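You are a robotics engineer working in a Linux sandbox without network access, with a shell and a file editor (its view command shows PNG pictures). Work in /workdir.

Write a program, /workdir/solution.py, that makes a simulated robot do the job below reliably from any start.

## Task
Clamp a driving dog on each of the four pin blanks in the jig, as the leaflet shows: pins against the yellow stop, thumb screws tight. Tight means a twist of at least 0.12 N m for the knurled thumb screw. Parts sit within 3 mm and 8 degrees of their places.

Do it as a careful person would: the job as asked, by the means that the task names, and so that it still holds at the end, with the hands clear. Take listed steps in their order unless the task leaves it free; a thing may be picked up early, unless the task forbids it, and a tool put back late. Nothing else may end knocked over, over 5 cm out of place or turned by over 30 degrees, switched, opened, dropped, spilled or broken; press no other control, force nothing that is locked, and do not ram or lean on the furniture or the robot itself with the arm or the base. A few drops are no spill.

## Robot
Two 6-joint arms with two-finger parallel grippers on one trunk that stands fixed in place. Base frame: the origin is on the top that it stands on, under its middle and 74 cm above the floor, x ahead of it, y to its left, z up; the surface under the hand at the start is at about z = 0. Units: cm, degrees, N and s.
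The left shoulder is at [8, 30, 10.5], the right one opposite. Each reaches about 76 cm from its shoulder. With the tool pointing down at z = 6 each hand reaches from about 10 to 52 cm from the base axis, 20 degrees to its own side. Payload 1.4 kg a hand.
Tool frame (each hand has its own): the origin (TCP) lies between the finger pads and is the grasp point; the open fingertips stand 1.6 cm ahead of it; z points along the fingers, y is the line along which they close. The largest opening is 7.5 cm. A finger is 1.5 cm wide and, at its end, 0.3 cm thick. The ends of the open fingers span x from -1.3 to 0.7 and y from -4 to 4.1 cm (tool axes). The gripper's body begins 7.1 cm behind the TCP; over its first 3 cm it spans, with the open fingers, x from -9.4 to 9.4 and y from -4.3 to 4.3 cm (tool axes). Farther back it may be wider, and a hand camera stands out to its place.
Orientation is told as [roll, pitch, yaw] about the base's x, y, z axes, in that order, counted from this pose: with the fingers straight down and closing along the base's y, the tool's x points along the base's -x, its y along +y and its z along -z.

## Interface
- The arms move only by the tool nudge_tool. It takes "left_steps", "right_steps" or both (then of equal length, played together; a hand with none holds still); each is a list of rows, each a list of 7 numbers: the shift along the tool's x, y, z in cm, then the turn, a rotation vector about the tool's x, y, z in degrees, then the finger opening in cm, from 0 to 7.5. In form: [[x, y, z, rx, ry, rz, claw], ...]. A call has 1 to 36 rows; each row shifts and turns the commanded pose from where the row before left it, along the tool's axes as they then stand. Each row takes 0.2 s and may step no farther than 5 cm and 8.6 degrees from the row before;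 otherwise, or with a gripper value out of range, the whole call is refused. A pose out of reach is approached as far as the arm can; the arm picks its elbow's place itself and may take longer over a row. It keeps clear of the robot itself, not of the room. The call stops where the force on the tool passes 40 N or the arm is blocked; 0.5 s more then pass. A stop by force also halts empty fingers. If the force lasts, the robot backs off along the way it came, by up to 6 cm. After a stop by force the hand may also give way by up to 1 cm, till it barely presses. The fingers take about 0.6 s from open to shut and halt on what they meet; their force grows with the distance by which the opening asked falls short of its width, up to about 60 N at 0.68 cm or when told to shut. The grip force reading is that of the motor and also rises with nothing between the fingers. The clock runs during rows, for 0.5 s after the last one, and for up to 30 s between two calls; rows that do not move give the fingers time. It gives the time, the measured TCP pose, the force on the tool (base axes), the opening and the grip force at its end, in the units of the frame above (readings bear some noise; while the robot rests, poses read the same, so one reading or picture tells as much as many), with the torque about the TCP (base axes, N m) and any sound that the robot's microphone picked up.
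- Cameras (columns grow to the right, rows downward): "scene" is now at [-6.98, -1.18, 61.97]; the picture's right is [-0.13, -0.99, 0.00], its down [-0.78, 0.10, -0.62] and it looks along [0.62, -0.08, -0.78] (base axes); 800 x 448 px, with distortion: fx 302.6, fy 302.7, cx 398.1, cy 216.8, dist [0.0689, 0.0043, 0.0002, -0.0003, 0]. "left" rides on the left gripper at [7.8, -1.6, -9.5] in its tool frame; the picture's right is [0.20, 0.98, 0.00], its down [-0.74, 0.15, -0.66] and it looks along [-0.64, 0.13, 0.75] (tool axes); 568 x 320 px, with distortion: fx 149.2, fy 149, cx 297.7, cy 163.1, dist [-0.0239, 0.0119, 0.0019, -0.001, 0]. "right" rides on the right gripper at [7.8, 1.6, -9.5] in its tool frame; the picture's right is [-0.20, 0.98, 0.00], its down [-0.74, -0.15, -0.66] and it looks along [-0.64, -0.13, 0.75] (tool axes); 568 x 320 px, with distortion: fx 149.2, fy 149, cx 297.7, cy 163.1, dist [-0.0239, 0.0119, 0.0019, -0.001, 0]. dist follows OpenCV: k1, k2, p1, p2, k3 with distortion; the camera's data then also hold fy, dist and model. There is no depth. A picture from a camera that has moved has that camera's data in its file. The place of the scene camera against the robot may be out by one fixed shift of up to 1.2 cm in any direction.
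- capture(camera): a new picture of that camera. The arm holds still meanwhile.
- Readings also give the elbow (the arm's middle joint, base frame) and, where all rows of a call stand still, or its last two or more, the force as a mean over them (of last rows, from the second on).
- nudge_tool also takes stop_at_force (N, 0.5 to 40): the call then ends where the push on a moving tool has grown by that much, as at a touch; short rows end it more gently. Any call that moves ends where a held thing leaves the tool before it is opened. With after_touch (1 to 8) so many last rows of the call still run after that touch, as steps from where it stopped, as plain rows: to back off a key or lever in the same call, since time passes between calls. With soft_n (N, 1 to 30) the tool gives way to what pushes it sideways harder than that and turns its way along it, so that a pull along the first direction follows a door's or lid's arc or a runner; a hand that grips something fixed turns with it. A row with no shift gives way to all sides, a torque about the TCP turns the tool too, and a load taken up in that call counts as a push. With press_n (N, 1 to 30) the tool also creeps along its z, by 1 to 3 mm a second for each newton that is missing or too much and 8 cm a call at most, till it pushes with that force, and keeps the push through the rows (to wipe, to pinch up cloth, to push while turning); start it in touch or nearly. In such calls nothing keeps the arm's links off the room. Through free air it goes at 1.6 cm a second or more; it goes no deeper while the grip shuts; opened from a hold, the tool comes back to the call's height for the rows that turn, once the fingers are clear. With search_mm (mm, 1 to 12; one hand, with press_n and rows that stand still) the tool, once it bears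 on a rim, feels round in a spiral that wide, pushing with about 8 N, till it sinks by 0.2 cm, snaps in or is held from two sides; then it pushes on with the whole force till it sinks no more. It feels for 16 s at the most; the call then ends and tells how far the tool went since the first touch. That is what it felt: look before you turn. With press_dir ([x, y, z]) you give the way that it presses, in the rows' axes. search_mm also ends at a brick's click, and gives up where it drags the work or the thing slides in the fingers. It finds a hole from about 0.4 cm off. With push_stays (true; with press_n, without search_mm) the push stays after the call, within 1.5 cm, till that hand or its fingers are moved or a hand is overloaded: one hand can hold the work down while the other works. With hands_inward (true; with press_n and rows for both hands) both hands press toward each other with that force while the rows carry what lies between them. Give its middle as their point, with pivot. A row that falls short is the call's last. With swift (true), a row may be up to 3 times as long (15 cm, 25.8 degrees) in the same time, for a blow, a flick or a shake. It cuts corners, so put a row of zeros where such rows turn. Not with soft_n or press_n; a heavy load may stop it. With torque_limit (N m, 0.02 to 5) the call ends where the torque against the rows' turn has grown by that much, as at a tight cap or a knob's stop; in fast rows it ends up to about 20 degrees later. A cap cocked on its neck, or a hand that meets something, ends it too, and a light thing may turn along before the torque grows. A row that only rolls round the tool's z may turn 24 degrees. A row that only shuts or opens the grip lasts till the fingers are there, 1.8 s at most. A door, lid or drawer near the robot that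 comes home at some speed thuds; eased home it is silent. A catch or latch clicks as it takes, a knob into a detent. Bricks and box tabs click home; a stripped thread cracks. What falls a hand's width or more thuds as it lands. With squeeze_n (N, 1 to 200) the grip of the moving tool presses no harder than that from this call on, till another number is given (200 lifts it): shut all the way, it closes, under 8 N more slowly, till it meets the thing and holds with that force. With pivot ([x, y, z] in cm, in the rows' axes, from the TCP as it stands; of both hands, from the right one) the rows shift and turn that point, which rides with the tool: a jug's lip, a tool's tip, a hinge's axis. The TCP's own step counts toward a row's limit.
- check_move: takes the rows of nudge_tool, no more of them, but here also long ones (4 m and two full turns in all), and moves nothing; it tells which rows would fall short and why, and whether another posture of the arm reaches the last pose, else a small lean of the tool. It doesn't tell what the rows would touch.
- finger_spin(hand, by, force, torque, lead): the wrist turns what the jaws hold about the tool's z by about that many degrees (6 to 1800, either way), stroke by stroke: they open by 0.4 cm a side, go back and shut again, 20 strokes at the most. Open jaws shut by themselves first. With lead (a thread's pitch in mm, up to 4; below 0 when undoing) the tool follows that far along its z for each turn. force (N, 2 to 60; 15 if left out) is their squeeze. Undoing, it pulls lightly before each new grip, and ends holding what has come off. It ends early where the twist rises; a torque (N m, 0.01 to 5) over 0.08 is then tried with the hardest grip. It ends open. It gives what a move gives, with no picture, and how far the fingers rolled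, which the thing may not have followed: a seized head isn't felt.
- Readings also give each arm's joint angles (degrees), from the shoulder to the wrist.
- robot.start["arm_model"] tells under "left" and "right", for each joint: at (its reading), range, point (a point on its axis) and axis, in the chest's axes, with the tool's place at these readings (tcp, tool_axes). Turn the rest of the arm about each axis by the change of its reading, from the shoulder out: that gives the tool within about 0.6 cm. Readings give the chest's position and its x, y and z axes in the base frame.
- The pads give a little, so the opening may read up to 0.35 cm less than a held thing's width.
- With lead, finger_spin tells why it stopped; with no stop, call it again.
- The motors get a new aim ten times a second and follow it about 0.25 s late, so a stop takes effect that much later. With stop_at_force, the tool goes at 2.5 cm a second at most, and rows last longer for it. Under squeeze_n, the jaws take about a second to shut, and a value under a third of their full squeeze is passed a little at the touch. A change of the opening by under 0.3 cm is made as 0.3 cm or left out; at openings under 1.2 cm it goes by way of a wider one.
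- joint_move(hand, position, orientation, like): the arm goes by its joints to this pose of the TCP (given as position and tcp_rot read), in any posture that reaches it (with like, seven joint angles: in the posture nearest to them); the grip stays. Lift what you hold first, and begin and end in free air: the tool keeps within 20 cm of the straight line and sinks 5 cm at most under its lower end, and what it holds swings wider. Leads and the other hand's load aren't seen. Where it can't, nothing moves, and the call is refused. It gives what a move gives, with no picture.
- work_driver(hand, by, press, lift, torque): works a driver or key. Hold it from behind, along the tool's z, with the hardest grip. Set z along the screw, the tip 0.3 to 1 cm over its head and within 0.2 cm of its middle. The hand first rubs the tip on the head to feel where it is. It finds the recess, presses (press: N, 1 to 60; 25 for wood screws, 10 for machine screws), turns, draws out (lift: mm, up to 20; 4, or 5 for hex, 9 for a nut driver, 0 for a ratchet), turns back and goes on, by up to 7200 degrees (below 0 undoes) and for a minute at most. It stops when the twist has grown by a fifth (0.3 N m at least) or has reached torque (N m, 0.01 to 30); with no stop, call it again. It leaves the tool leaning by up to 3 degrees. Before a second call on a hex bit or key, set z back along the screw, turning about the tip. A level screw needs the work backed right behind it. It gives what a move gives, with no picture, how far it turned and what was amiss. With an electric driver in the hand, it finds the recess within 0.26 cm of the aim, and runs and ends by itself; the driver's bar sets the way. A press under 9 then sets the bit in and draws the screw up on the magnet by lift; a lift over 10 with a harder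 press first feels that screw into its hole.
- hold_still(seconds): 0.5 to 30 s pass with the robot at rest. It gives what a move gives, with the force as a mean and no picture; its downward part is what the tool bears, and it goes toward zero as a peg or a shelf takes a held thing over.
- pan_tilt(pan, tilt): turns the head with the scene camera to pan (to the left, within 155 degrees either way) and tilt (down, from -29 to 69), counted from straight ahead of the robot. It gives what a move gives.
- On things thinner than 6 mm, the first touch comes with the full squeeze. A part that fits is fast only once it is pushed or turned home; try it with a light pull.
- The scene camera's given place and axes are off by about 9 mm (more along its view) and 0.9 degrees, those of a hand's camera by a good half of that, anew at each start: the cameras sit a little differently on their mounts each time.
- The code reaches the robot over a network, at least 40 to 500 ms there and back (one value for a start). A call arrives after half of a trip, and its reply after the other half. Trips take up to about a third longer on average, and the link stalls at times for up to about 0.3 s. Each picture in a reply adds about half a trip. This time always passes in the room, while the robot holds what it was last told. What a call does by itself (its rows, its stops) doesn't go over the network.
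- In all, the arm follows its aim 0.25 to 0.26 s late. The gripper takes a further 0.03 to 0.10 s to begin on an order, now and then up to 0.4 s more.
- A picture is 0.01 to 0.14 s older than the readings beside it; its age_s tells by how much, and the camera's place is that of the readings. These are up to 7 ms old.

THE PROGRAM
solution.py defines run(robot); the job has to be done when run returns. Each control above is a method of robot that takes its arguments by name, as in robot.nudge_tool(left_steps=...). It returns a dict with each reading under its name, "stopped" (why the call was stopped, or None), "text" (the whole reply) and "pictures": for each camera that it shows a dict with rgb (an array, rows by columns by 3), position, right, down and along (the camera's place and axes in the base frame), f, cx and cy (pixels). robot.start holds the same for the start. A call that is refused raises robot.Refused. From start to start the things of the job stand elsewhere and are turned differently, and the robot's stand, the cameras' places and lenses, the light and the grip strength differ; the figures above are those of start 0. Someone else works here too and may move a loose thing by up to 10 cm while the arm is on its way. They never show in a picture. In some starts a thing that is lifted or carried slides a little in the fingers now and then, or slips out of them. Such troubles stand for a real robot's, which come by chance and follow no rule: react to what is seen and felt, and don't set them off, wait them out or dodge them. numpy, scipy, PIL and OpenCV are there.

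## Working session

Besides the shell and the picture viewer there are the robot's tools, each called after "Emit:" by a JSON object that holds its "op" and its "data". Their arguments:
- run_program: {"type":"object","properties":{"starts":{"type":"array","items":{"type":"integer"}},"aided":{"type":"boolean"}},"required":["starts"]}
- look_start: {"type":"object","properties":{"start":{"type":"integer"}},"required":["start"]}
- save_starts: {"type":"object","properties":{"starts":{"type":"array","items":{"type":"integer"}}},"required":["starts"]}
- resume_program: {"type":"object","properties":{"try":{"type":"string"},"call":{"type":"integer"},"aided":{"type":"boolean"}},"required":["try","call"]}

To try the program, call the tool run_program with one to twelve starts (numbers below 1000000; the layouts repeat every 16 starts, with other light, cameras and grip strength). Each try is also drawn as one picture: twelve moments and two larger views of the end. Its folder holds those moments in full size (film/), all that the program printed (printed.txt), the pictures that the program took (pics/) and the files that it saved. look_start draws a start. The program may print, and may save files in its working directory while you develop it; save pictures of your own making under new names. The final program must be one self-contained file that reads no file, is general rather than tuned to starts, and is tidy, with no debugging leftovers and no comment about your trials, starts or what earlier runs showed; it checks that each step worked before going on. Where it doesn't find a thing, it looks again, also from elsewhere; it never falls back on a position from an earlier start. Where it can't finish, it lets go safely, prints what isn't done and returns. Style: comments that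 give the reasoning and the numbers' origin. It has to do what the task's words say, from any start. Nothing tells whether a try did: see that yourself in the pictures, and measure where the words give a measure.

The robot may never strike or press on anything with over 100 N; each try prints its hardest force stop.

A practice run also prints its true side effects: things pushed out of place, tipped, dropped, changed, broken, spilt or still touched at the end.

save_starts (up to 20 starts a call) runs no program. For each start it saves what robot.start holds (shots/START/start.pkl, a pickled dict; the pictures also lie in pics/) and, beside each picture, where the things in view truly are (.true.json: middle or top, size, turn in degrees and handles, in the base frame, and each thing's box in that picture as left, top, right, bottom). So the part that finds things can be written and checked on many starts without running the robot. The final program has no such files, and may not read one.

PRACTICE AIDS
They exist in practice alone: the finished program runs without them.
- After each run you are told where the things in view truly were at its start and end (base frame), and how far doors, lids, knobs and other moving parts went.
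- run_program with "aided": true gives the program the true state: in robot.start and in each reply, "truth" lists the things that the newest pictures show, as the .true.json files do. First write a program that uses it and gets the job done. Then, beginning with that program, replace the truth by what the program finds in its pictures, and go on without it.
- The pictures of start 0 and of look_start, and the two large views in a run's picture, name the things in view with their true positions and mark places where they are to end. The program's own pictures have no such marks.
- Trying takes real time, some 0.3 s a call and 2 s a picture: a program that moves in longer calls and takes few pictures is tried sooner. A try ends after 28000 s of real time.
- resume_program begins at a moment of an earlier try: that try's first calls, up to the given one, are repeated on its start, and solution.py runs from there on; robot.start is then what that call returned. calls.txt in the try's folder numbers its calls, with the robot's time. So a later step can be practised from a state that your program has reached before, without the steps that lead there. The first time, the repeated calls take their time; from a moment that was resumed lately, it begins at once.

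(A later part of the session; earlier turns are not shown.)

```bash
cd /workdir; cat src/m_loose.py; cat dev/dbg.py | head -120
```

```text
# -------------------------------------------------------------------- parts that have fallen

def all_round(rest, count, span=360):
    return [turn(z=yaw) @ rest for yaw in np.arange(count) * span / count]


def grid(reach, spacing):
    return np.insert(patch(-reach, reach, -reach, reach, spacing), 2, 0, 1)


# How a part comes to rest on a level surface: a dog on its rim and tail, on its face or with its
# tail in a hole; a screw on its side or on its head.
ON_RIM, ON_FACE = shift(z=1.72) @ turn(x=71), shift(z=.69) @ turn(y=90)
ON_SIDE, ON_HEAD = shift(z=HEAD_RADIUS) @ turn(x=90), shift(z=HEAD_HALF) @ turn(x=180)
RESTS = {'dog': all_round(ON_RIM, 15) + all_round(ON_FACE, 12) + all_round(shift(z=2.5), 6, 180),
         'screw': all_round(ON_SIDE, 12) + [ON_HEAD], 'pin': all_round(shift(z=PIN_RADIUS), 24, 180)}
ASTRAY = {'dog': (.5, .5, .5, 12, 12, 12), 'screw': (.5, .5, .5, 12, 12, 12), 'pin': (.7, .7, .7, 5, 5, 5)}
FLAT = np.array([.5, .5, .03, 1, 1, 10])  # in the base's axes: a part that lies flat can only slide and turn
# How a part is laid down so that it can be taken the right way up. A screw that is tipped from
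# its head by more than 58 degrees falls onto its side.
LAID = {'dog': [ON_RIM, ON_FACE], 'screw': [ON_SIDE, shift(z=1.3) @ turn(x=108), ON_HEAD], 'pin': RESTS['pin'][:1]}
STORE_DEPTHS = {'dog': 2.4, 'screw': 1.3}  # how deep a part stands in its block


class Finder(Job):
    """Finds a part that has fallen, and gets it into a pose from which it can be fitted."""

    def level(self, kind, pose):
        """The height of the highest thing under a part's body."""
        tops, balls = [0], PART_BALLS[kind]
        for thing in (self.jig, *self.stores.values()):
            local = apply(inv(thing.pose()) @ pose, balls[balls[:, 2] == 0, :3])
            for middle, half, _ in thing.shape.bounds:
                size = abs(middle[:3, :3]) @ half
                if (abs(local - middle[:3, 3]) < size)[:, :2].all(1).any():
                    tops.append(middle[2, 3] + size[2])
        return max(tops)

    def settled(self, kind, pose):
        """The nearest pose in which a part lies flat on what is under it, and the spread about that."""
        rest = min(RESTS[kind], key=lambda rest: angle(rest[2, :3], pose[2, :3]))[2]
        pose = pose @ turn(*unit(np.cross(rest[:3], pose[2, :3])) * angle(rest[:3], pose[2, :3]))
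        pose[2, 3] = rest[3] + self.level(kind, pose)
        return pose, steps_in(pose, FLAT)

    def guesses(self, view, part, point):
        """The poses about a point at which a lost part fits one picture best."""
        tiles = point * (1, 1, 0) + grid(16, 4)
        tiles = tiles[(norm(tiles - point) < 17) & view.framed(apply(inv(view.eye.pose()), tiles))]
        starts = [frame(tile + UP * self.level(part.kind, frame(tile) @ rest)) @ rest
                  for tile in tiles for rest in RESTS[part.kind]]
        poses = []
        for fit in view.trawl(part, self.belief, starts, grid(2, .2), ASTRAY[part.kind], 50):
            pose = view.eye.pose() @ fit.pose
            if fit.quality > FOUND and all(norm((pose - other)[:3] @ (1, 0, 1, 1)) > .5 for other in poses):
                poses.append(pose)
        return poses[:12]

    def support(self, views, part, pose, spread):
        """Each picture's count of edges for a part near a pose, beyond chance, and the pose they agree on."""
        for _ in range(2):  # the second round judges the pose that the first has found
            with self.belief.trial(part):
                part.put(self.belief, pose, spread)
                merits = np.zeros(len(views))
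                for k, view in enumerate(views):
                    fit = view.fit([part])
                    merits[k] = (fit.quality - STILL_THERE) * fit.count
                    if merits[k] > 0:
                        view.accept(part, fit)
                pose = part.pose()
        balls = PART_BALLS[part.kind]
        sunk = (apply(pose, balls[:, :3])[:, 2] < .2 * balls[:, 3] - .2).any()
        return merits * (not sunk), pose

    def reseat(self, part, pose):
        """Tells whether a part is in its place at an open station after all, and if so enters it there."""
        kind, local = part.kind, inv(self.jig.pose()) @ pose
        axis = 2 if kind == 'screw' else 0
        for y in set(STATIONS) - self.fitted[kind].keys():
            # A pin may be any way along, and a screw any way down its thread.
            miss = (local - shift(y=y) @ TARGETS[kind])[:3, 3] * (kind != 'pin', 1, .4 if kind == 'screw' else 1)
            if norm(miss) < .35 and abs(local[axis, axis]) > .98 and (kind == 'pin' or local[2, 2] > .98):
                self.fitted[kind][y] = part
                part.put(self.jig, local, NUDGED / 2)
                if kind == 'pin':
                    part.put(self.jig, *self.lying(part, y))
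        return part.known()

    def hunt(self, part):
        """Looks for a lost part about its last place, till three pictures agree on where it lies."""
        kind, hint = part.kind, part.nominal[:3, 3] * (1, 1, 0) + UP
        seats = [self.stores[kind].pose() @ place for place in PLACES[kind]] + self.open_places(kind)
        views, poses, point = [], [], hint
        for _ in range(5):
            for view in self.close_views(part, point, 2):
                self.see_home(view, self.belief)
                view.shelve(part)
                views = [view, *views[:5]]
                poses += self.guesses(view, part, point)
            judged = sorted((self.support(views, part, pose, ASTRAY[kind]) for pose in poses + seats),
                            key=lambda pair: (norm(pair[1][:3, 3] - hint) / 4) ** 2 - pair[0].sum())
            (merits, pose), poses = judged[0], [pose for _, pose in judged[:10]]
            if (merits > 5).sum() > 2 and merits.sum() > 24:
                if not self.reseat(part, pose):
                    # The pictures tell height and tilt poorly, so it is taken to lie flat if that fits too.
                    flat, spread = self.settled(kind, pose)
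                    lying, flat = self.support(views, part, flat, spread)
                    part.put(self.belief, *(flat, spread / 2) if lying.sum() > .75 * merits.sum() else (pose, NUDGED))
                return
            promising = merits.sum() > 8 and norm(pose[:3, 3] - point) > .5
            point = pose[:3, 3] if promising else apply(frame(hint) @ turn(z=self.dice.uniform(0, 360)), (15, 0, 0))
        part.put(None, frame(hint), 0)
        raise Trouble(f'the {kind} that was lost is not found')

    def free_spots(self, part):
        """Bare spots amid the things and the arms, where there is sure to be table; the nearest first."""
        feet = [arm.chain.base for arm in self.arms]
        corners = [thing.pose()[:3, 3] for thing in (self.jig, *self.stores.values())]
        corners += [foot + (ahead, 0, 0) for foot in feet for ahead in (0, 20)]  # the hands begin farther out
        spots = self.dice.dirichlet([.25] * len(corners), 2000) @ corners * (1, 1, 0)
        # A hand cannot lean freely within 20 cm of a shoulder or of the head's post.
        spots = spots[np.min([norm((spots - foot)[:, :2]) for foot in (*feet, MAST[0, :3])], 0) > 20]
        free = np.full(len(spots), np.inf)
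        for thing in self.things:
            if thing.known() and thing is not part:
                middle, half, _ = thing.shape.hull
                outside = abs(apply(inv(thing.pose() @ middle), spots)) - half
                free = np.minimum(free, norm(np.maximum(outside, 0)))
        needed, chosen = min(norm(PART_BALLS[part.kind][:, :3]).max() + 1.5, free.max() - 1), []
        for spot in sorted(spots[free >= needed], key=lambda spot: norm(spot - part.pose()[:3, 3])):
            if all(norm(spot - other) > 4 for other in chosen):
                chosen.append(spot)
        return chosen[:8]

    def own_seat(self, part):
        return PLACES[part.kind][self.parts[part.kind].index(part)]

    def stopover(self, part):
        """A grasp on a loose part, and a home and seat for it from which it can then be fitted.

        Best is its store, where a dog may face any way and so lets the hand lean as it likes.
        Else the part is laid on the table, where it can be taken anew.
        """
        kind, options, store = part.kind, grips(part.kind, True), self.stores[part.kind]
        extra = np.array([option[3] for option in options])
        takes, turns = np.array(self.takes(part, options)).transpose(1, 0, 2)
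        takes += self.whim(takes.shape)

        def grasp(side, k):
            return Grasp(self.arms[side], part, options[k], twins(kind)[int(turns[side, k])][0])

        seats = [self.own_seat(part) @ turn(z=yaw) for yaw in range(0, 180, 20 if kind == 'dog' else 180)]
        stows = self.gives(kind, options, store.pose() @ seats)[:, :, 0] + extra
        total = takes + stows
        if np.isfinite(total.min()):
            j, side, k = np.unravel_index(total.argmin(), total.shape)
            return grasp(side, k), store, seats[j]
        onward = np.r_[self.gives(kind, options, self.open_places(kind))[:, :, 0] + extra, stows].min(0)
        seat, total = self.table_seat(part, options, takes + extra / 9, onward)
        return grasp(*np.unravel_index(total.argmin(), total.shape)), self.belief, seat

    def table_seat(self, part, options, takes, onward):
        """The best pose on the table for changing grips, and each arm's cost of getting there with each grip."""
        kind, least, best, rests = part.kind, np.inf, None, []
        for rest in LAID[kind]:  # only the best few grips for either leg are worth trying
            barred = 99 * ~above_table(kind, options, rest)
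            chosen = np.c_[np.argsort(takes + barred)[:, :25], np.argsort(onward + barred)[:, :60]]
            rests += [(pose, chosen) for pose in all_round(rest, 8)]
        for spot in self.free_spots(part):
            for pose, chosen in rests:
                seat, there = frame(spot) @ pose, np.full(takes.shape, np.inf)
                for arm, row, few in zip(self.arms, there, chosen):
                    row[few] = self.costs(arm, [options[k] for k in few], twins(kind), seat,
                                          [shift(z=LIFTS[kind]) @ seat], [part])[0]
                cost = (takes + there).min() + min((there + onward).min(), 50) + self.dice.uniform()
                if cost < least:
                    least, best = cost, (seat, takes + there)
            if least < 25:
                break
        if not best:
            raise Trouble(f'the {kind} lies where no hand gets at it')
        return best

    def leave(self, grasp, home, seat):
        """Puts the held part on the table or into its store, and lets go."""
        part, flat = grasp.part, home is self.belief
        if flat or part.kind == 'pin':
            self.lay(grasp, home, seat)
        else:
            self.insert(grasp, home, seat, STORE_DEPTHS[part.kind])
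        if not self.let_go(grasp, home, *self.settled(part.kind, seat) if flat else (seat, IN_STORE[part.kind])):
            raise Missing(part)

    def urgent(self, kind):
        """The parts to look after, should they have fallen.

        A fallen part comes first, as it may lie in the way of the others. But they may be in its
        way too, so after three failures one of them gets its turn.
        """
        stored = any(part.parent is self.stores[kind] for part in self.parts[kind])
        return [] if stored and self.failures % 4 == 3 else self.parts[kind]

    def errand_for(self, kind):
        for part in self.urgent(kind) * 3:
            if part.parent is self.belief:
                errand = self.plan([part])
                if errand:
                    return errand
                grasp, home, seat = self.stopover(part)
                self.errand = grasp, None
                self.take(grasp)
                self.leave(grasp, home, seat)
        return super().errand_for(kind)

    def fit_next(self, kind):
        for part in self.urgent(kind):
            if not part.known():
                self.hunt(part)
        super().fit_next(kind)



# ---- dev hooks
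import pickle, time, traceback, os
np.set_printoptions(precision=2,suppress=True,linewidth=200)
_LOG=open('log.txt','w')
def log(*a): print(*a,file=_LOG,flush=True)
_N=[0]; _CUR={}
def _wrap(cls,name,after=None,before=None):
    f=getattr(cls,name)
    def g(self,*a,**k):
        if before: before(self,*a,**k)
        r=f(self,*a,**k)
        if after: after(self,r,*a,**k)
        return r
    setattr(cls,name,g)
def _flush():
    if 'im' in _CUR:
        cv2.imwrite(_CUR['name'],_CUR['im'][::-1,::-1] if _CUR['flip'] else _CUR['im'],[1,85]); _CUR.clear()
def _view(self,v,arm=None,picture=None):
    _flush(); _N[0]+=1
    s=3 if arm else 2
    _CUR.update(s=s,name=f'v{_N[0]:03d}.jpg',flip=bool(arm),im=cv2.resize(np.clip(v.image[...,::-1]*1.15,0,255).astype(np.uint8),None,fx=s,fy=s,interpolation=cv2.INTER_CUBIC))
    log(f'-- view {_N[0]} {arm.side if arm else "scene"} call {_CALLS[0]}', arm.pose()[:3,3] if arm else '')
_wrap(Bench,'view',_view)
def _paint(view,group,col):
    if 'im' not in _CUR: return
    P,S=view.outline(group,2.5); M=inv(view.eye.pose())@group[0].pose(); s=_CUR['s']
    for u in view.pixels(apply(M,P)):
        cv2.circle(_CUR['im'],tuple(np.rint(((u+.5)*s-.5)*16).astype(int)),13,col,-1,cv2.LINE_AA,4)
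_spot=Worker.spot
def spot(self,view,thing,*spreads,group=None,**k):
    was=inv(view.eye.pose())@thing.pose()
    r=_spot(self,view,thing,*spreads,group=group,**k)
    now=inv(view.eye.pose())@thing.pose()
    if r: log(f'   {thing.kind} q={r.quality:.2f} n={r.count} s={r.surprise:.1f} moved',gap(was,now),*(('in jig',(inv(self.jig.pose())@thing.pose())[:3,3],(inv(self.jig.pose())@thing.pose())[:3,2 if thing.kind=='screw' else 0]*57.3) if thing.kind in STORES and thing.parent not in self.stores.values() else ('z',thing.pose()[2,3].round(2))))
    else:
        f=view.fit(group or [thing]); log(f'   {thing.kind} NOT SEEN q={f.quality:.2f} n={f.count} s={f.surprise:.1f}')
    _paint(view,group or [thing],(0,255,0) if r else (0,0,255))
    return r
Worker.spot=spot
_wrap(Bench,'find',lambda s,r,t,v:log('   find',t.kind,r,t.pose()[:2,3] if t.known() else '',np.degrees(np.arctan2(*t.pose()[1::-1,0])).round(1) if t.known() else ''))
_wrap(Arm,'move',lambda s,r,p,*a,**k:log(f'      move {s.side} n={len(p)} short',r,'q',s.q.round(1),'tw',s.twist,'w',s.width,'lead',s.lead.ravel()) )
_wrap(Arm,'trim',lambda s,r,*a,**k:log(f'   trim left {r:.3f}'))
_wrap(Arm,'grip',lambda s,r,*a,**k:log(f'   grip {r}'))
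_wrap(Handler,'probe',lambda s,r,*a,**k:log(f'   ENTER depth {r:.2f}'))
_wrap(Handler,'caught',lambda s,r,*a,**k:log(f'   CAUGHT {r}'))
_wrap(Job,"plan",lambda s,r,*a,**k:r and log(f'PLAN {r[0].part.kind} {s.parts[r[0].part.kind].index(r[0].part)} -> {r[1]} {r[0].arm.side} w={r[0].width} hold',r[0].hold[:3,3],'z',(r[0].part.pose()@r[0].hold)[:3,2]))
_wrap(Job,'turning_grasp',lambda s,r,*a:log('TURN',r[0].arm.side,len(r[1]),'z',r[1][0][:3,2]))
_wrap(Job,'sliding_grasp',lambda s,r,*a:log('SLIDE',r[0].arm.side,'stroke',round(r[1],2),'z',r[0].hold[:3,2]))
_CALLS=[0]; _REC=[]
_wrap(Arm,'send',lambda s,r,c,*a,**k:_REC.append(('send',s.side,np.array(c),np.array(r[s.side+'_joint angles'])[JOINTS],r[s.side+'_ft_force'],r[s.side+'_moment'],r['clock'])))
_wrap(Arm,'read',lambda s,r,*a:_REC.append(('read',s.side,s.q.copy(),s.reading.copy(),s.held and s.held.kind)))
_wrap(View,'accept',lambda s,r,t,f:_REC.append(('fit',getattr(s.eye.parent,'side',None),t.kind,f.pose,f.weight,f.pull,s.eye.local(),t.pose())))
class Spy:
    def __init__(s,r): s.__dict__['r']=r
    def __getattr__(s,n):
        f=getattr(s.r,n)
        if n in('start','Refused'): return f
        def g(**k):
            _CALLS[0]+=1; r=f(**k)
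            if r.get('stopped'): log('STOPPED',r['stopped'])
            t=[l for l in r.get('text','').split('\n') if l and not l.startswith(('clock','left_','right_','chest','head pan','stops so far','left joints allow','right joints allow'))]
            if t and n!='capture': log('   TEXT',' | '.join(t)[:400])
            s.__dict__['last']=r
            return r
        return g
def save(job,name):
    r=job.robot; job.robot=None
    for a in job.arms: a.robot=None
    try: pickle.dump(_state(job),open(name,'wb'))
    finally:
        job.robot=r
        for a in job.arms: a.robot=r
    log('SAVED',name,'call',_CALLS[0])
def _state(job):
    things=[job.overhead.parent,job.overhead]+job.things+[t for a in job.arms for t in (a.eye,a.fingers,a.stand)]
    objs=[job.belief]+job.arms+things
    ref=lambda o: None if o is None else [k for k,x in enumerate(objs) if x is o][0]
    return dict(start={k:v for k,v in job._start.items()},x=job.belief.x,cov=job.belief.cov,things=[(ref(t.parent),t.nominal) for t in things],
        arms=[{**{k:v for k,v in a.__dict__.items() if isinstance(v,(np.ndarray,float,int))},'held':ref(a.held)} for a in job.arms],
        fitted={k:{y:ref(p) for y,p in d.items()} for k,d in job.fitted.items()},done=job.done,calls=_CALLS[0],drawn=job.drawn,failures=job.failures,
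        errand=job.errand and (ref(job.errand[0].arm),ref(job.errand[0].part),{k:v for k,v in job.errand[0].__dict__.items() if k not in('arm','part')},job.errand[1]))
def restore(robot,st):
    class F: start=st["start"]; Refused=KeyError
    job=Supervisor(F); job.robot=robot; job._start=st['start']
    things=[job.overhead.parent,job.overhead]+job.things+[t for a in job.arms for t in (a.eye,a.fingers,a.stand)]
    objs=[job.belief]+job.arms+things
    job.belief.x,job.belief.cov=st['x'],st['cov']
    for t,(p,n) in zip(things,st['things']): t.parent,t.nominal=None if p is None else objs[p],n
    for a,d in zip(job.arms,st['arms']):
        a.__dict__.update(d); a.robot=robot; a.held=None if d['held'] is None else objs[d['held']]
    job.fitted={k:{y:objs[p] for y,p in d.items()} for k,d in st['fitted'].items()}
    _CALLS[0]=st['calls']; job.done=st['done']; job.drawn=st.get('drawn',False); job.failures=st.get('failures',0)
    if st.get('errand'):
        a,p,d,y=st['errand']; g=Grasp.__new__(Grasp); g.__dict__.update(d,arm=objs[a],part=objs[p]); job.errand=g,y
    return job
def guarded(f):
    def run(robot):
        t=time.time()
        try: f(Spy(robot))
        except Exception: log(traceback.format_exc()); print(traceback.format_exc()[-400:])
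        pickle.dump(_REC,open('rec.pkl','wb'))
        _flush(); print('calls',_CALLS[0],'views',_N[0],'real',round(time.time()-t),'cpu',round(time.process_time()))
    return run
def _fit_next(s,kind):
    name=f'{kind}{len(s.done[kind])}'+(f'_{s.failures}' if s.failures else '')+'.pkl'
    save(s,name)
_wrap(Finder,'fit_next',before=_fit_next)
_see_held=Handler.see_held
def see_held(s,arm,home,**k):
    import copy
    st=_state(s); st.pop('start'); st=copy.deepcopy(st)
    try: return _see_held(s,arm,home,**k)
    finally:
        if arm.held and arm.held.kind!='pin' and 'pictures' in s.robot.last and arm.side in s.robot.last['pictures']:
            objs=[s.belief]+s.things; os.makedirs('held',exist_ok=True)
            pickle.dump((st,arm.side,[k for k,o in enumerate(objs) if o is home][0],s.robot.last['pictures'][arm.side],arm.held.local()),open(f'held/{_N[0]:03d}.pkl','wb'))
Handler.see_held=see_held
_wrap(Arm,'resync',before=lambda s:log('   resync'))
def _rec(s,t):
```

```bash
cd /workdir; for r in 041_start380 041_start387; do echo == $r; cat runs/$r/printed.txt | cut -c1-200; ls runs/$r/*.pkl | xargs -n1 basename | tr '\n' ' '; echo; grep -n 'MOVED\|^FIND\|^find\|RECOVER' runs/$r/log.txt | cut -c1-200 | head -40; done
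```

```text
== 041_start380
moved dog block 3 5.5
Trouble with a dog: the dog block is not seen where it should be
Trouble with a pin: right arm: out of reach
moved pin rest 3 6.5
Trouble with a pin: the pin rest is not seen where it should be
Trouble with a pin: the pin rest is out of reach
Trouble with a pin: the pin rest is out of reach
Trouble with a pin: the pin rest is out of reach
Trouble with a pin: the pin rest is out of reach
Trouble with a pin: the pin rest is out of reach
Trouble with a pin: the pin rest is out of reach
Trouble with a pin: the pin rest is out of reach
Trouble with a pin: the pin rest is out of reach
Trouble with a pin: the pin rest is out of reach
NOT done; only 4 of 4 dogs seated, 3 of 4 pins against the stop, 0 of 4 screws tight
calls 349 views 111 real 918 cpu 201
dog0.pkl dog1.pkl dog2.pkl dog3.pkl dog3_1.pkl pin0.pkl pin0_1.pkl pin1.pkl pin2.pkl pin3.pkl pin3_1.pkl pin3_2.pkl pin3_3.pkl pin3_4.pkl pin3_5.pkl pin3_6.pkl pin3_7.pkl pin3_8.pkl pin3_9.pkl rec.pkl trouble173.pkl trouble314.pkl trouble330.pkl trouble331.pkl trouble333.pkl trouble335.pkl trouble337.pkl trouble339.pkl trouble341.pkl trouble343.pkl trouble85.pkl 
177:MOVED dog block 3 5.5 [ 26.28 -63.57] -> [ 27.06 -68.97]
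184:RECOVER the dog block is not seen where it should be ['fit_next', 'fit_next', 'fetch', 'fetch', 'take', 'reach', 'see_part', 'see_home']
339:RECOVER right arm: out of reach ['fit_next', 'fit_next', 'push_home', 'move', 'send']
602:MOVED pin rest 3 6.5 [19.54 -7.23] -> [25.84 -5.76]
609:RECOVER the pin rest is not seen where it should be ['fit_next', 'fit_next', 'fetch', 'fetch', 'take', 'reach', 'see_part', 'see_home']
639:RECOVER the pin rest is out of reach ['fit_next', 'fit_next', 'fetch', 'fetch', 'errand_for', 'errand_for', 'draw_closer', 'dragging_grasp']
643:RECOVER the pin rest is out of reach ['fit_next', 'fit_next', 'fetch', 'fetch', 'errand_for', 'errand_for', 'draw_closer', 'dragging_grasp']
648:RECOVER the pin rest is out of reach ['fit_next', 'fit_next', 'fetch', 'fetch', 'errand_for', 'errand_for', 'draw_closer', 'dragging_grasp']
653:RECOVER the pin rest is out of reach ['fit_next', 'fit_next', 'fetch', 'fetch', 'errand_for', 'errand_for', 'draw_closer', 'dragging_grasp']
658:RECOVER the pin rest is out of reach ['fit_next', 'fit_next', 'fetch', 'fetch', 'errand_for', 'errand_for', 'draw_closer', 'dragging_grasp']
663:RECOVER the pin rest is out of reach ['fit_next', 'fit_next', 'fetch', 'fetch', 'errand_for', 'errand_for', 'draw_closer', 'dragging_grasp']
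668:RECOVER the pin rest is out of reach ['fit_next', 'fit_next', 'fetch', 'fetch', 'errand_for', 'errand_for', 'draw_closer', 'dragging_grasp']
673:RECOVER the pin rest is out of reach ['fit_next', 'fit_next', 'fetch', 'fetch', 'errand_for', 'errand_for', 'draw_closer', 'dragging_grasp']
== 041_start387
moved dog block 1 3.3
Trouble with a dog: the dog block is not seen where it should be
moved pin rest 3 5.8
Trouble with a pin: the pin rest is not seen where it should be
Trouble with a pin: not found: pin rest
Trouble with a pin: the pin rest is not seen where it should be
Trouble with a pin: not found: pin rest
Trouble with a pin: the pin rest is not seen where it should be
Trouble with a pin: not found: pin rest
Trouble with a pin: the pin rest is not seen where it should be
Trouble with a pin: not found: pin rest
Trouble with a pin: the pin rest is not seen where it should be
Trouble with a pin: not found: pin rest
NOT done; only 4 of 4 dogs seated, 3 of 4 pins against the stop, 0 of 4 screws tight
calls 471 views 186 real 1090 cpu 227
dog0.pkl dog1.pkl dog1_1.pkl dog2.pkl dog3.pkl pin0.pkl pin1.pkl pin2.pkl pin3.pkl pin3_2.pkl pin3_4.pkl pin3_6.pkl pin3_8.pkl rec.pkl trouble300.pkl trouble33.pkl trouble332.pkl trouble336.pkl trouble365.pkl trouble370.pkl trouble400.pkl trouble404.pkl trouble434.pkl trouble438.pkl 
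73:MOVED dog block 1 3.3 [ 28.38 -62.86] -> [ 26.91 -65.83]
80:RECOVER the dog block is not seen where it should be ['fit_next', 'fit_next', 'fetch', 'fetch', 'take', 'reach', 'see_part', 'see_home']
590:MOVED pin rest 3 5.8 [22.06 -6.72] -> [21.01 -0.98]
598:RECOVER the pin rest is not seen where it should be ['fit_next', 'fit_next', 'fetch', 'fetch', 'take', 'reach', 'see_part', 'see_home']
649:RECOVER not found: pin rest ['recover', 'seek']
660:RECOVER the pin rest is not seen where it should be ['fit_next', 'fit_next', 'fetch', 'fetch', 'take', 'reach', 'see_part', 'see_home']
708:RECOVER not found: pin rest ['recover', 'seek']
720:RECOVER the pin rest is not seen where it should be ['fit_next', 'fit_next', 'fetch', 'fetch', 'take', 'reach', 'see_part', 'see_home']
769:RECOVER not found: pin rest ['recover', 'seek']
780:RECOVER the pin rest is not seen where it should be ['fit_next', 'fit_next', 'fetch', 'fetch', 'take', 'reach', 'see_part', 'see_home']
829:RECOVER not found: pin rest ['recover', 'seek']
840:RECOVER the pin rest is not seen where it should be ['fit_next', 'fit_next', 'fetch', 'fetch', 'take', 'reach', 'see_part', 'see_home']
```

```bash
cd /workdir; sed -n 600,640p runs/041_start380/log.txt | cut -c1-170; echo ======; sed -n 588,650p runs/041_start387/log.txt | grep -v 'move \|fingers' | cut -c1-170
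```

```text
   pin q=0.53 n=77 s=0.0 moved [-0.01  0.   -0.    0.   -0.   -0.  ] in jig [ -5.38 -10.5    5.64] [57.3 -0.   0. ]
SAVED pin3.pkl call 312
MOVED pin rest 3 6.5 [19.54 -7.23] -> [25.84 -5.76]
PLAN pin 0 -> -3.5 right w=1.2 hold [-0.57  0.    0.98] z [ 0.13 -0.01 -0.99]
      move right n=11 short [-0.11 -0.13  0.39  0.03  0.31  0.14] q [ 39.9   0.8 111.7  59.7  94.4  46.9] tw 0.08 w 2.33 lead [-0.42 -1.02 -1.09 -1.14 -0.54 -0.61  0.39  
-- view 102 right call 314 [ 25.24 -11.81   8.15]
   fingers q=0.94 n=44 s=0.0 moved [-0. -0. -0.  0. -0. -0.] z 8.15
   pin rest NOT SEEN q=0.11 n=792 s=6.2
   pin rest NOT SEEN q=0.11 n=792 s=6.2
RECOVER the pin rest is not seen where it should be ['fit_next', 'fit_next', 'fetch', 'fetch', 'take', 'reach', 'see_part', 'see_home']
SAVED trouble314.pkl call 314
      move right n=7 short [-0.03 -0.09 -0.15  0.05  0.01 -0.29] q [ 40.6  -0.8 103.3  70.   94.4  47.8] tw 0.02 w 2.33 lead [-0.42 -1.06 -1.17 -1.14 -0.54 -0.61  0.37  0
-- view 103 scene call 316 
   find pin rest False [25.85 -5.76] 84.2
-- view 104 left call 317 [39.75 29.47 11.72]
   fingers q=0.87 n=103 s=0.0 moved [ 0.    0.   -0.    0.02 -0.01  0.05] z 11.72
   find pin rest False [25.85 -5.76] 84.2
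-- view 105 right call 318 [ 24.6  -11.77  12.52]
   fingers q=0.94 n=44 s=0.0 moved [ 0.  0. -0.  0. -0.  0.] z 12.52
   find pin rest False [25.85 -5.76] 84.2
-- view 106 scene call 320 
   find pin rest False [25.85 -5.76] 84.2
      move right n=12 short [ 0.15  0.02 -0.19  0.   -0.12 -0.46] q [ 68.7 -22.6 107.8  77.3  88.7   1.2] tw -0.07 w 2.33 lead [-0.42 -1.05 -1.17 -1.14 -0.59 -0.84  0.44 
-- view 107 scene call 323 
   find pin rest False [25.85 -5.76] 84.2
-- view 108 right call 324 [ 12.16 -13.16  17.92]
   fingers q=0.93 n=44 s=0.0 moved [-0. -0. -0.  0. -0.  0.] z 17.92
   find pin rest False [25.85 -5.76] 84.2
      move left n=11 short [ 0.07  0.03  0.01  0.13 -0.18 -0.11] q [ -0.2 -22.7 109.   78.1  90.2   0.1] tw -0.02 w 7.5 lead [-0.42 -1.03 -1.05 -0.88 -0.7  -0.75  0.45  1
-- view 109 scene call 326 
   find pin rest False [25.85 -5.76] 84.2
-- view 110 left call 327 [24.04 30.05 18.02]
   fingers q=0.85 n=103 s=0.0 moved [ 0.    0.   -0.    0.02 -0.01  0.05] z 18.02
   find pin rest False [25.85 -5.76] 84.2
   resync
      move right n=23 short [-0.05 -0.87  1.26  1.07 -0.06  0.08] q [-78.1 -21.7 106.4  76.1  91.8   3.3] tw -0.03 w 2.33 lead [-0.44 -1.05 -0.92 -0.89 -0.59 -0.84  0.44 
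-- view 111 scene call 330 
   find pin rest True [ 59.5  -15.34] -88.2
SAVED pin3_1.pkl call 330
RECOVER the pin rest is out of reach ['fit_next', 'fit_next', 'fetch', 'fetch', 'errand_for', 'errand_for', 'draw_closer', 'dragging_grasp']
SAVED trouble330.pkl call 330
======
   pin q=0.74 n=78 s=0.2 moved [ 0.    0.   -0.    0.   -0.   -0.01] in jig [-5.37 -3.5   5.64] [57.3 -0.   0. ]
SAVED pin3.pkl call 297
MOVED pin rest 3 5.8 [22.06 -6.72] -> [21.01 -0.98]
PLAN pin 0 -> -10.5 right w=1.2 hold [-0.7  0.   1. ] z [-0. -0. -1.]
   resync
-- view 102 right call 300 [18.74 -6.94  7.98]
   pin rest NOT SEEN q=0.11 n=809 s=4.0
   pin rest NOT SEEN q=0.11 n=809 s=4.0
RECOVER the pin rest is not seen where it should be ['fit_next', 'fit_next', 'fetch', 'fetch', 'take', 'reach', 'see_part', 'see_home']
SAVED trouble300.pkl call 300
-- view 103 scene call 301 
   find pin rest False [21.01 -0.98] 60.6
-- view 104 left call 302 [39.86 29.46 10.87]
   find pin rest False [21.01 -0.98] 60.6
-- view 105 right call 303 [18.74 -6.94  7.98]
   find pin rest False [21.01 -0.98] 60.6
-- view 106 scene call 305 
   find pin rest False [21.01 -0.98] 60.6
   resync
-- view 107 scene call 309 
   find pin rest False [21.01 -0.98] 60.6
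-- view 108 right call 310 [  8.82 -12.12  18.08]
   find pin rest False [21.01 -0.98] 60.6
   resync
-- view 109 scene call 313 
   find pin rest False [21.01 -0.98] 60.6
-- view 110 left call 314 [23.48 30.11 17.88]
   find pin rest False [21.01 -0.98] 60.6
   resync
-- view 111 scene call 317 
   find pin rest False [21.01 -0.98] 60.6
-- view 112 right call 318 [ 10.13 -54.76  22.15]
   find pin rest False [21.01 -0.98] 60.6
   resync
-- view 113 scene call 321 
   find pin rest False [21.01 -0.98] 60.6
-- view 114 left call 322 [27.6  17.39 21.87]
   find pin rest False [21.01 -0.98] 60.6
   resync
-- view 115 scene call 325 
   find pin rest False [21.01 -0.98] 60.6
-- view 116 left call 326 [18.75  8.   22.  ]
   find pin rest False [21.01 -0.98] 60.6
-- view 117 scene call 328 
   find pin rest False [21.01 -0.98] 60.6
-- view 118 scene call 331 
   find pin rest False [21.01 -0.98] 60.6
RECOVER not found: pin rest ['recover', 'seek']
SAVED trouble332.pkl call 332
```

```bash
cd /workdir; cat src/e_view.py; cat src/c_shapes.py | sed -n 90,167p
```

```text
# ------------------------------------------------------------------------------------ seeing

BINS = 8  # edge directions are told apart in steps of 22.5 degrees


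def ramp(value, zero, one):
    return np.clip((value - zero) / (one - zero), 0, 1).astype(np.float32)


def sample(image, pixels, method=cv2.INTER_LINEAR):
    return cv2.remap(image, pixels.astype(np.float32), None, method)


def shadowed(eye, points, centres, radii):
    """Whether the sight lines from eye to the points pass through any of the balls."""
    rays, centres = points - eye, centres - eye
    dots, lengths = rays @ centres.T, norm(rays)[:, None] ** 2
    t = np.clip(dots / lengths, 0, 1)
    return (norm(centres) ** 2 - t * (2 * dots - t * lengths) < radii ** 2).any(1)


def blocked(eye, points, things, hidden):
    """Adds to the hidden points those whose sight lines from eye pass through any of the things."""
    for thing in things:
        if thing.known():
            pose, (middle, half, _) = thing.pose(), thing.shape.hull
            near = ~hidden & shadowed(eye, points, (pose @ middle)[None, :3, 3], norm(half))
            if near.any():
                hidden[near] = thing.shape.hides(apply(inv(pose), eye), apply(inv(pose), points[near]))
    return hidden


class Fit:
    """An outline laid on a picture: its pose before the camera and how well the edges agree."""
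    pose, weight, pull = np.eye(4), np.zeros((6, 6)), np.zeros(6)
    count, quality, surprise = 0, 0., 0.

    def merit(self):
        """Edges found beyond the third that clutter yields by chance, less the prior's doubt."""
        return (self.quality - .3) * self.count - self.surprise / 2


class View:
    """One picture, with the camera that took it and whatever may stand in its way."""

    def __init__(self, picture, eye, things, balls):
        self.eye, self.belief, self.things, self.balls = eye, eye.belief, things, balls
        self.focal = np.array([picture['f'], picture['fy']])
        self.centre, self.lens = np.array([picture['cx'], picture['cy']]), picture['dist']
        image = picture['rgb'].astype(np.float32)
        self.size = np.array(image.shape[1::-1])
        # Exposure differs between cameras, so all are brought to one brightness.
        self.image = image * (130 / np.percentile(image[::4, ::4].mean(2), 70)).astype(np.float32)
        self.nearest, self.taken = None, np.zeros(image.shape[:2], np.float32)

    def pixels(self, points):
        p = points[..., :2] / np.maximum(points[..., 2:], .1)
        r = np.minimum(norm(p)[..., None] ** 2, 9)
        k1, k2, p1, p2, k3 = self.lens
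        skew = np.array([p2, p1])
        bent = p * (1 + r * (k1 + r * (k2 + r * k3)) + 2 * (p @ skew)[..., None]) + r * skew
        return bent * self.focal + self.centre

    def framed(self, points, border=3):
        uv = self.pixels(points)
        return (points[..., 2] > 1) & ((uv > border) & (uv < self.size - 1 - border)).all(-1)

    def outline(self, group, spacing=3.):
        """Visible points, some pixels apart, on a group's edges, in its first member's frame."""
        camera, home = self.eye.pose(), inv(group[0].pose())
        points, strides = [], []
        for thing in group:
            shape, pose = thing.shape, thing.pose()
            seen = inv(camera) @ pose
            sight = inv(seen)[:3, 3] - shape.middles
            one, two = (sight * shape.face1).sum(1) > 0, (sight * shape.face2).sum(1) > 0
            facing = np.where(shape.smooth, one ^ two, one | two)[shape.owner]
            p, s = shape.points[facing], shape.strides[facing]
            inside = self.framed(apply(seen, p))
            p, s = p[inside], s[inside]
            run = np.cumsum(norm(self.pixels(apply(seen, p + s)) - self.pixels(apply(seen, p))))
            kept = np.diff(run // spacing, prepend=0) > 0
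            points.append(apply(pose, p[kept]))
            strides.append(s[kept] @ pose[:3, :3].T)
        points, strides = np.concatenate(points), np.concatenate(strides)
        if group[0].kind != 'fingers':
            free = ~self.hidden(points)
            points, strides = points[free], strides[free]
        return apply(home, points), strides @ home[:3, :3].T

    def hidden(self, points):
        eye = self.eye.pose()[:3, 3]
        return blocked(eye, points, self.things, shadowed(eye, points, *self.balls))

    def explain(self, but):
        """Sets aside the edges of all known things but one, so that its outline cannot lean on them."""
        things = [thing for thing in self.things if thing.known() and thing is not but]
        points = apply(inv(self.eye.pose()) @ things[0].pose(), self.outline(things, .7)[0])
        self.taken[tuple(np.rint(self.pixels(points)).astype(int).T[::-1])] = 1
        self.nearest, self.taken = None, cv2.dilate(self.taken, cv2.getStructuringElement(cv2.MORPH_CROSS, (3, 3)))

    def shelve(self, lost):
        """Keeps the picture for a search: the camera's pose is fixed, and misleading areas are set aside.

        Those are the print on the leaflet, the gleam on other parts, and the arms.
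        """
        camera = self.eye.pose()
        self.eye = Thing(self.belief, 'camera', self.belief, camera, [.07] * 3 + [.2] * 3)
        for thing in self.things:
            if thing.known() and thing.kind in ('leaflet', *STORES):
                middle = thing.shape.hull[0][:3, 3]
                points = apply(inv(camera) @ thing.pose(), middle + 1.13 * (thing.shape.points - middle))
                uv = self.pixels(points[points[:, 2] > .3 * norm(points)]).astype(np.int32)
                if len(uv):
                    cv2.fillConvexPoly(self.taken, cv2.convexHull(uv), 1)
        self.balls = self.balls[0], self.balls[1] + .25
        self.explain(but=lost)

    def project(self, pose, points, strides):
        """Pixels, directions across the edges, and the pixels' motion for each step of the pose."""
        uv = self.pixels(apply(pose, points))
        across = unit(self.pixels(apply(pose, points + strides / 10)) - uv)[:, ::-1] * (-1, 1)
        flow = [self.pixels(apply(pose @ step(d), points)) - uv for d in np.eye(6) * 1e-3]
        return uv, across, np.stack(flow, -1) * 1e3

    def edge_table(self):
        """For each direction and pixel, the nearest edge pixel that runs about that way."""
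        if self.nearest is None:
            soft = cv2.GaussianBlur(self.image, (0, 0), .7)
            gx, gy = cv2.Sobel(soft, -1, 1, 0), cv2.Sobel(soft, -1, 0, 1)
            edges = cv2.Canny(gx.astype(np.int16), gy.astype(np.int16), 25, 50, L2gradient=True) > 255 * self.taken
            twice = np.arctan2(2 * (gx * gy).sum(2), (gx * gx - gy * gy).sum(2))
            tables = []
            for k in range(BINS):
                chosen = edges & (np.cos(twice - 2 * np.pi * k / BINS) > .7)
                chosen[0, 0] = True
                _, label = cv2.distanceTransformWithLabels(
                    (~chosen).astype(np.uint8), cv2.DIST_L2, 5, labelType=cv2.DIST_LABEL_PIXEL)
                tables.append(np.argwhere(chosen)[:, ::-1].astype(np.int16)[label - 1])
            self.nearest = np.array(tables)
        return self.nearest

    def toward_edges(self, uv, across):
        """For each pixel, the step to the nearest edge that lies the same way."""
        kind = np.rint(np.arctan2(across[:, 1], across[:, 0]) * BINS / np.pi).astype(int) % BINS
        cell = np.clip(np.rint(uv), 0, self.size - 1).astype(int)
        return self.edge_table()[kind, cell[..., 1], cell[..., 0]] - uv

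    def scan(self, thing, shifts):
        """Tries a thing's outline at many shifts on its parent; returns the best score and its shift."""
        points, strides = self.outline([thing], 4)
        if len(points) < 9:
            return -np.inf, shifts[0]
        thin = slice(None, None, len(points) // 50 + 1)
        camera, pose = inv(self.eye.pose()) @ thing.parent.pose(), thing.local()
        uv, ahead = self.pixels(apply(camera @ pose, [points[thin], (points + strides / 10)[thin]]))
        motion = self.pixels(apply(camera, pose[:3, 3] + shifts)) - self.pixels((camera @ pose)[:3, 3])
        misses = norm(self.toward_edges(uv + motion[:, None], (ahead - uv)[:, ::-1] * (-1, 1)))
        scores = (np.exp(-.5 * (misses / 1.7) ** 2) - .45).sum(1) / np.sqrt(len(uv))
        return scores.max(), shifts[scores.argmax()]

    def search(self, pose, cov, points, strides):
        """Steps from the expected pose that lay the outline on edges, the best few first.

        Thousands of draws from the prior are ranked by their distance to like edges, and the
        best of them are pulled onto those edges.
        """
        thin = slice(None, None, len(points) // 160 + 1)
        uv, across, flow = self.project(pose, points[thin], strides[thin])
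        slopes = np.einsum('ni,nik->nk', across, flow)
        doubt = np.sqrt(np.einsum('nik,kl,nil', flow, cov, flow) / len(uv))
        if doubt < 1.2:
            return [np.zeros(6)]
        firm = np.linalg.inv(cov)

        def misses(moves):
            turned = Rotation.from_rotvec(moves[:, 3:], degrees=True).as_matrix()
            moved = points[thin] @ turned.transpose(0, 2, 1) + moves[:, None, :3]
            return self.toward_edges(self.pixels(apply(pose, moved)), across)

        def ranked(moves, reach):
            near = np.exp(-.5 * (norm(misses(moves)) / reach) ** 2).sum(1)
            return moves[np.argsort(.25 * ((moves @ firm) * moves).sum(1) - near)]

        draws = np.random.default_rng(0).normal(size=(int(min(3000, 100 + 30 * doubt ** 2)), 6))
        draws[0] = 0
        reach = np.clip(doubt / 3, 1.5, 5)
        moves = ranked(1.3 * draws @ np.linalg.cholesky(cov).T, reach)[:120]
        for reach in np.geomspace(reach * 1.5, 1.2, 8):
            miss = misses(moves)
            weighted = (1 + (norm(miss) / reach) ** 2)[..., None] ** -2 * slopes / reach ** 2
            pull = np.einsum('hnk,hn->hk', weighted, (miss * across).sum(2)) - moves @ firm
            curve = weighted.transpose(0, 2, 1) @ slopes + firm
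            moves = moves + np.linalg.solve(curve, pull[..., None])[..., 0]
        best = []
        for move in ranked(moves, 1):
            if len(best) < 3 and all(norm(flow @ (move - other)).mean() > 1.5 for other in best):
                best.append(move)
        return best

    def edges_near(self, uv, across, reach):
        """Offset across each point to the likeliest edge, to a fraction of a pixel, and its strength."""
        offsets = np.arange(-np.ceil(reach) - 1, np.ceil(reach) + 1.1, .5)
        comb, along = uv[:, None] + offsets[:, None] * across[:, None], across[:, None, ::-1] * (1, -1)
        before, on, after = (sample(self.image, comb + k * along, cv2.INTER_CUBIC) for k in (-1, 0, 1))
        profile = (before + on + after) / 3
        # A lens blurs light, which is about the square of a pixel's value; on the values
        # themselves, a blurred edge seems to lie up to a pixel inside its darker side.
        slope = norm(profile[:, 2:] ** 2 - profile[:, :-2] ** 2)
        left, mid, right = slope[:, :-2], slope[:, 1:-1], slope[:, 2:]
        peak = (mid >= left) & (mid > right)
        offset = offsets[2:-2] + peak * .25 * (right - left) / np.maximum(2 * mid - left - right, 1e-6)
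        # An edge counts half if it crosses at 30 degrees, or is as faint as the grain of wood or picture.
        contrast, askew = norm(profile[:, 3:-1] - profile[:, 1:-3]), norm(after - before)[:, 2:-2] / 2
        faint = np.hypot(5, profile[:, 2:-2].mean(2) / 15)
        strength = peak * contrast ** 2 / (contrast ** 2 + 3 * askew ** 2 + faint ** 2)
        pick = np.arange(len(uv)), np.argmax(strength * np.exp(-(offset / reach) ** 2), 1)
        return offset[pick], strength[pick]

    def refine(self, expected, cov, move, points, strides):
        fit, firm = Fit(), np.linalg.inv(cov)
        fit.pose = expected @ step(move)
        for reach in (2.5, 2, 1.5, 1.5):
            uv, across, flow = self.project(fit.pose, points, strides)
            offset, strength = self.edges_near(uv, across, reach)
            fresh = sample(self.taken, (uv + offset[:, None] * across)[None])[0] < .5
            strength = strength * fresh * self.framed(apply(fit.pose, points))
            slopes, move = np.einsum('ni,nik->nk', across, flow), np.zeros(6)
            for scale in (.7, .5, .35, .35):
                # Neighbouring points err alike, so each counts as if it were good to 0.7 pixels.
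                trust = strength / (1 + ((offset - slopes @ move) / (reach * scale)) ** 2) ** 2 / .5
                fit.weight = (slopes.T * trust) @ slopes
                pull = slopes.T @ (trust * offset) - firm @ gap(expected, fit.pose)
                move = np.linalg.solve(fit.weight + firm, pull)
            fit.pose, offset = fit.pose @ step(move), offset - slopes @ move
        fit.pull, moved = slopes.T @ (trust * offset), gap(expected, fit.pose)
        fit.count, fit.surprise = fresh.sum(), moved @ firm @ moved
        fit.quality = np.sum(ramp(strength, .15, .6) * (abs(offset) < .7)) / max(fit.count, 12)
        return fit

    def fit(self, group):
        """Fits the outline of things that move as one, starting from what is believed of the first."""
        points, strides = self.outline(group)
        if len(points) < 12:
            return Fit()
        expected, cov = self.belief.expect(self.eye, group[0])
        return max((self.refine(expected, cov, move, points, strides)
                    for move in self.search(expected, cov, points, strides)), key=Fit.merit)

    def trawl(self, thing, parent, poses, shifts, spread, count):
        """Seeks a thing at many poses, each shifted about, and fits it at the likeliest; the best first.

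        The spread is given in the parent's axes.
        """
        rough, fits = [], []
        with self.belief.trial(thing):
            for pose in poses:
                thing.put(parent, pose, 0)
                score, aside = self.scan(thing, shifts)
                rough.append((score, frame(aside) @ pose))
            for _, pose in sorted(rough, key=lambda guess: -guess[0])[:count]:
                thing.put(parent, pose, steps_in(pose, spread))
                fits.append(self.fit([thing]))
        return sorted(fits, key=Fit.merit, reverse=True)

    def accept(self, thing, fit):
        # However many edges agree, the shapes themselves are only true to 0.1 mm and 0.05 degrees.
        floor = np.linalg.inv(np.eye(6) + fit.weight * np.repeat((.01, .05), 3) ** 2)
        self.belief.learn(self.eye, thing, fit.pose, floor @ fit.weight, floor @ fit.pull)


                    (-1.24, 6.05), (-1.49, 6.05), (-1.49, .86)])
    for y in STATIONS:
        jig.prism(cheek, y - 1.4, y + 1.4, 1).prism(cheek[::-1] * (1, -1), y - 1.4, y + 1.4, 1)
        jig.rim(.37, RAIL_TOP, middle=(0, y))
        for x in V_BLOCKS:
            jig.prism(vee + (y, 0), x - V_HALF, x + V_HALF, 0, lumps=(slice(5), [4, 5, 6, 7, 0]))
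    return jig.done()


# A dog's origin is the middle of its ring, x along the bore, z toward the threaded boss.
BOSS_TOP, TAIL = 1.9, 4.6
# A screw's origin is the middle of its head, a pin's its own middle with x along it.
HEAD_RADIUS, HEAD_HALF, SHANK = 1.09, .5, 2.3
PIN_RADIUS, PIN_HALF = .6, 7.5


def dog_shape():
    dog = Shape().rod(1.7, -.69, .69, 0).rim(.78, .69, 0).rim(.78, -.69, 0, facing=-1)
    dog.rod(.65, 1.4, BOSS_TOP, foot=False).rim(.3, BOSS_TOP)
    return dog.rod(.3, -TAIL, -1.5).done()


def rest_shape():
    rest = Shape()
    for side in (-1, 1):
        y0, y1 = sorted((3.43 * side, 5. * side))
        rest.box(-8.2, 8.2, y0, y1, 0, 2)
        for x in np.add.outer(PIN_PLACES, (-1.035, 1.035)).ravel():
            rest.box(x - .345, x + .345, y0, y1, 2, 2.68, foot=False)
        rest.box(7.4 * side - .8, 7.4 * side + .8, -3.43, 3.43, 0, .8)
    return rest.done()


def sheet_at(height):
    """How far behind its easel's middle the leaflet is at a height: it leans back by 30 degrees."""
    return height * .571 - 9.9


def leaflet_shape():
    """An A3 sheet on an easel. Only the sheet is sought; the easel is given its full width."""
    low, high = (sheet_at(.4), .4), (sheet_at(26.1), 26.1)
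    sheet = Shape().prism([low, (low[0] + .3, .3), (high[0] + .3, 26), high], -21.2, 21.2, 0)
    corners = np.array([(-21.2, *low), (21.2, *low), (21.2, *high), (-21.2, *high)])
    front = np.array([0, -.87, .5])
    sheet.edges = [(corners[i - 1], corners[i], front, -front, False) for i in range(4)]
    sheet.bounds = [(shift(0, sheet_at(13.2), 13.2) @ turn(-30), np.array([21.2, .3, 15]), False),
                    (shift(0, 5.5, 10) @ turn(20), np.array([21.2, .3, 10.6]), False),
                    (shift(0, 0, .3), np.array([21.2, 9.65, .3]), False)]
    return sheet.done()


PIN_PLACES = (-6.3, -2.1, 2.1, 6.3)
# Pins and screws are drawn a little short, since their chamfered ends look it.
SHAPES = {
    'jig': jig_shape(),
    'leaflet': leaflet_shape(),
    'dog': dog_shape(),
    'pin': Shape().rod(PIN_RADIUS, .06 - PIN_HALF, PIN_HALF - .06, 0).done(),
    'screw': Shape().rod(HEAD_RADIUS, -HEAD_HALF, HEAD_HALF).rod(.3, .12 - SHANK, -.4).done(),
    'dog block': Shape().box(-5.75, 5.75, -5.25, 5.25, 0, 2.8).done(),
    'pin rest': rest_shape(),
    'screw block': Shape().box(-4.5, 4.5, -4.5, 4.5, 0, 1.72).done(),
}
STORES = {'dog': 'dog block', 'pin': 'pin rest', 'screw': 'screw block'}
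# where the parts wait in their stores
PLACES = {
    'dog': [shift(x, y, 5) @ turn(z=90) for x in (-3.2, 3.2) for y in (-3.2, 3.2)],
    'pin': [shift(x, 0, 2.6) @ turn(z=90) for x in PIN_PLACES],
    'screw': [shift(x, y, 2.7) for x in (-2.6, 2.6) for y in (-2.6, 2.6)],
}
# balls (x, y, z, radius) round a part that is carried
PART_BALLS = {
    'dog': np.array([(0, 0, 0, 1.8)] + [(0, 0, z, .35) for z in np.linspace(-TAIL + .3, -2, 4)]),
    'pin': np.array([(x, 0, 0, .7) for x in np.linspace(-7, 7, 13)]),
    'screw': np.array([(0, 0, 0, 1.2), (0, 0, .3 - SHANK, .35)]),
}
```

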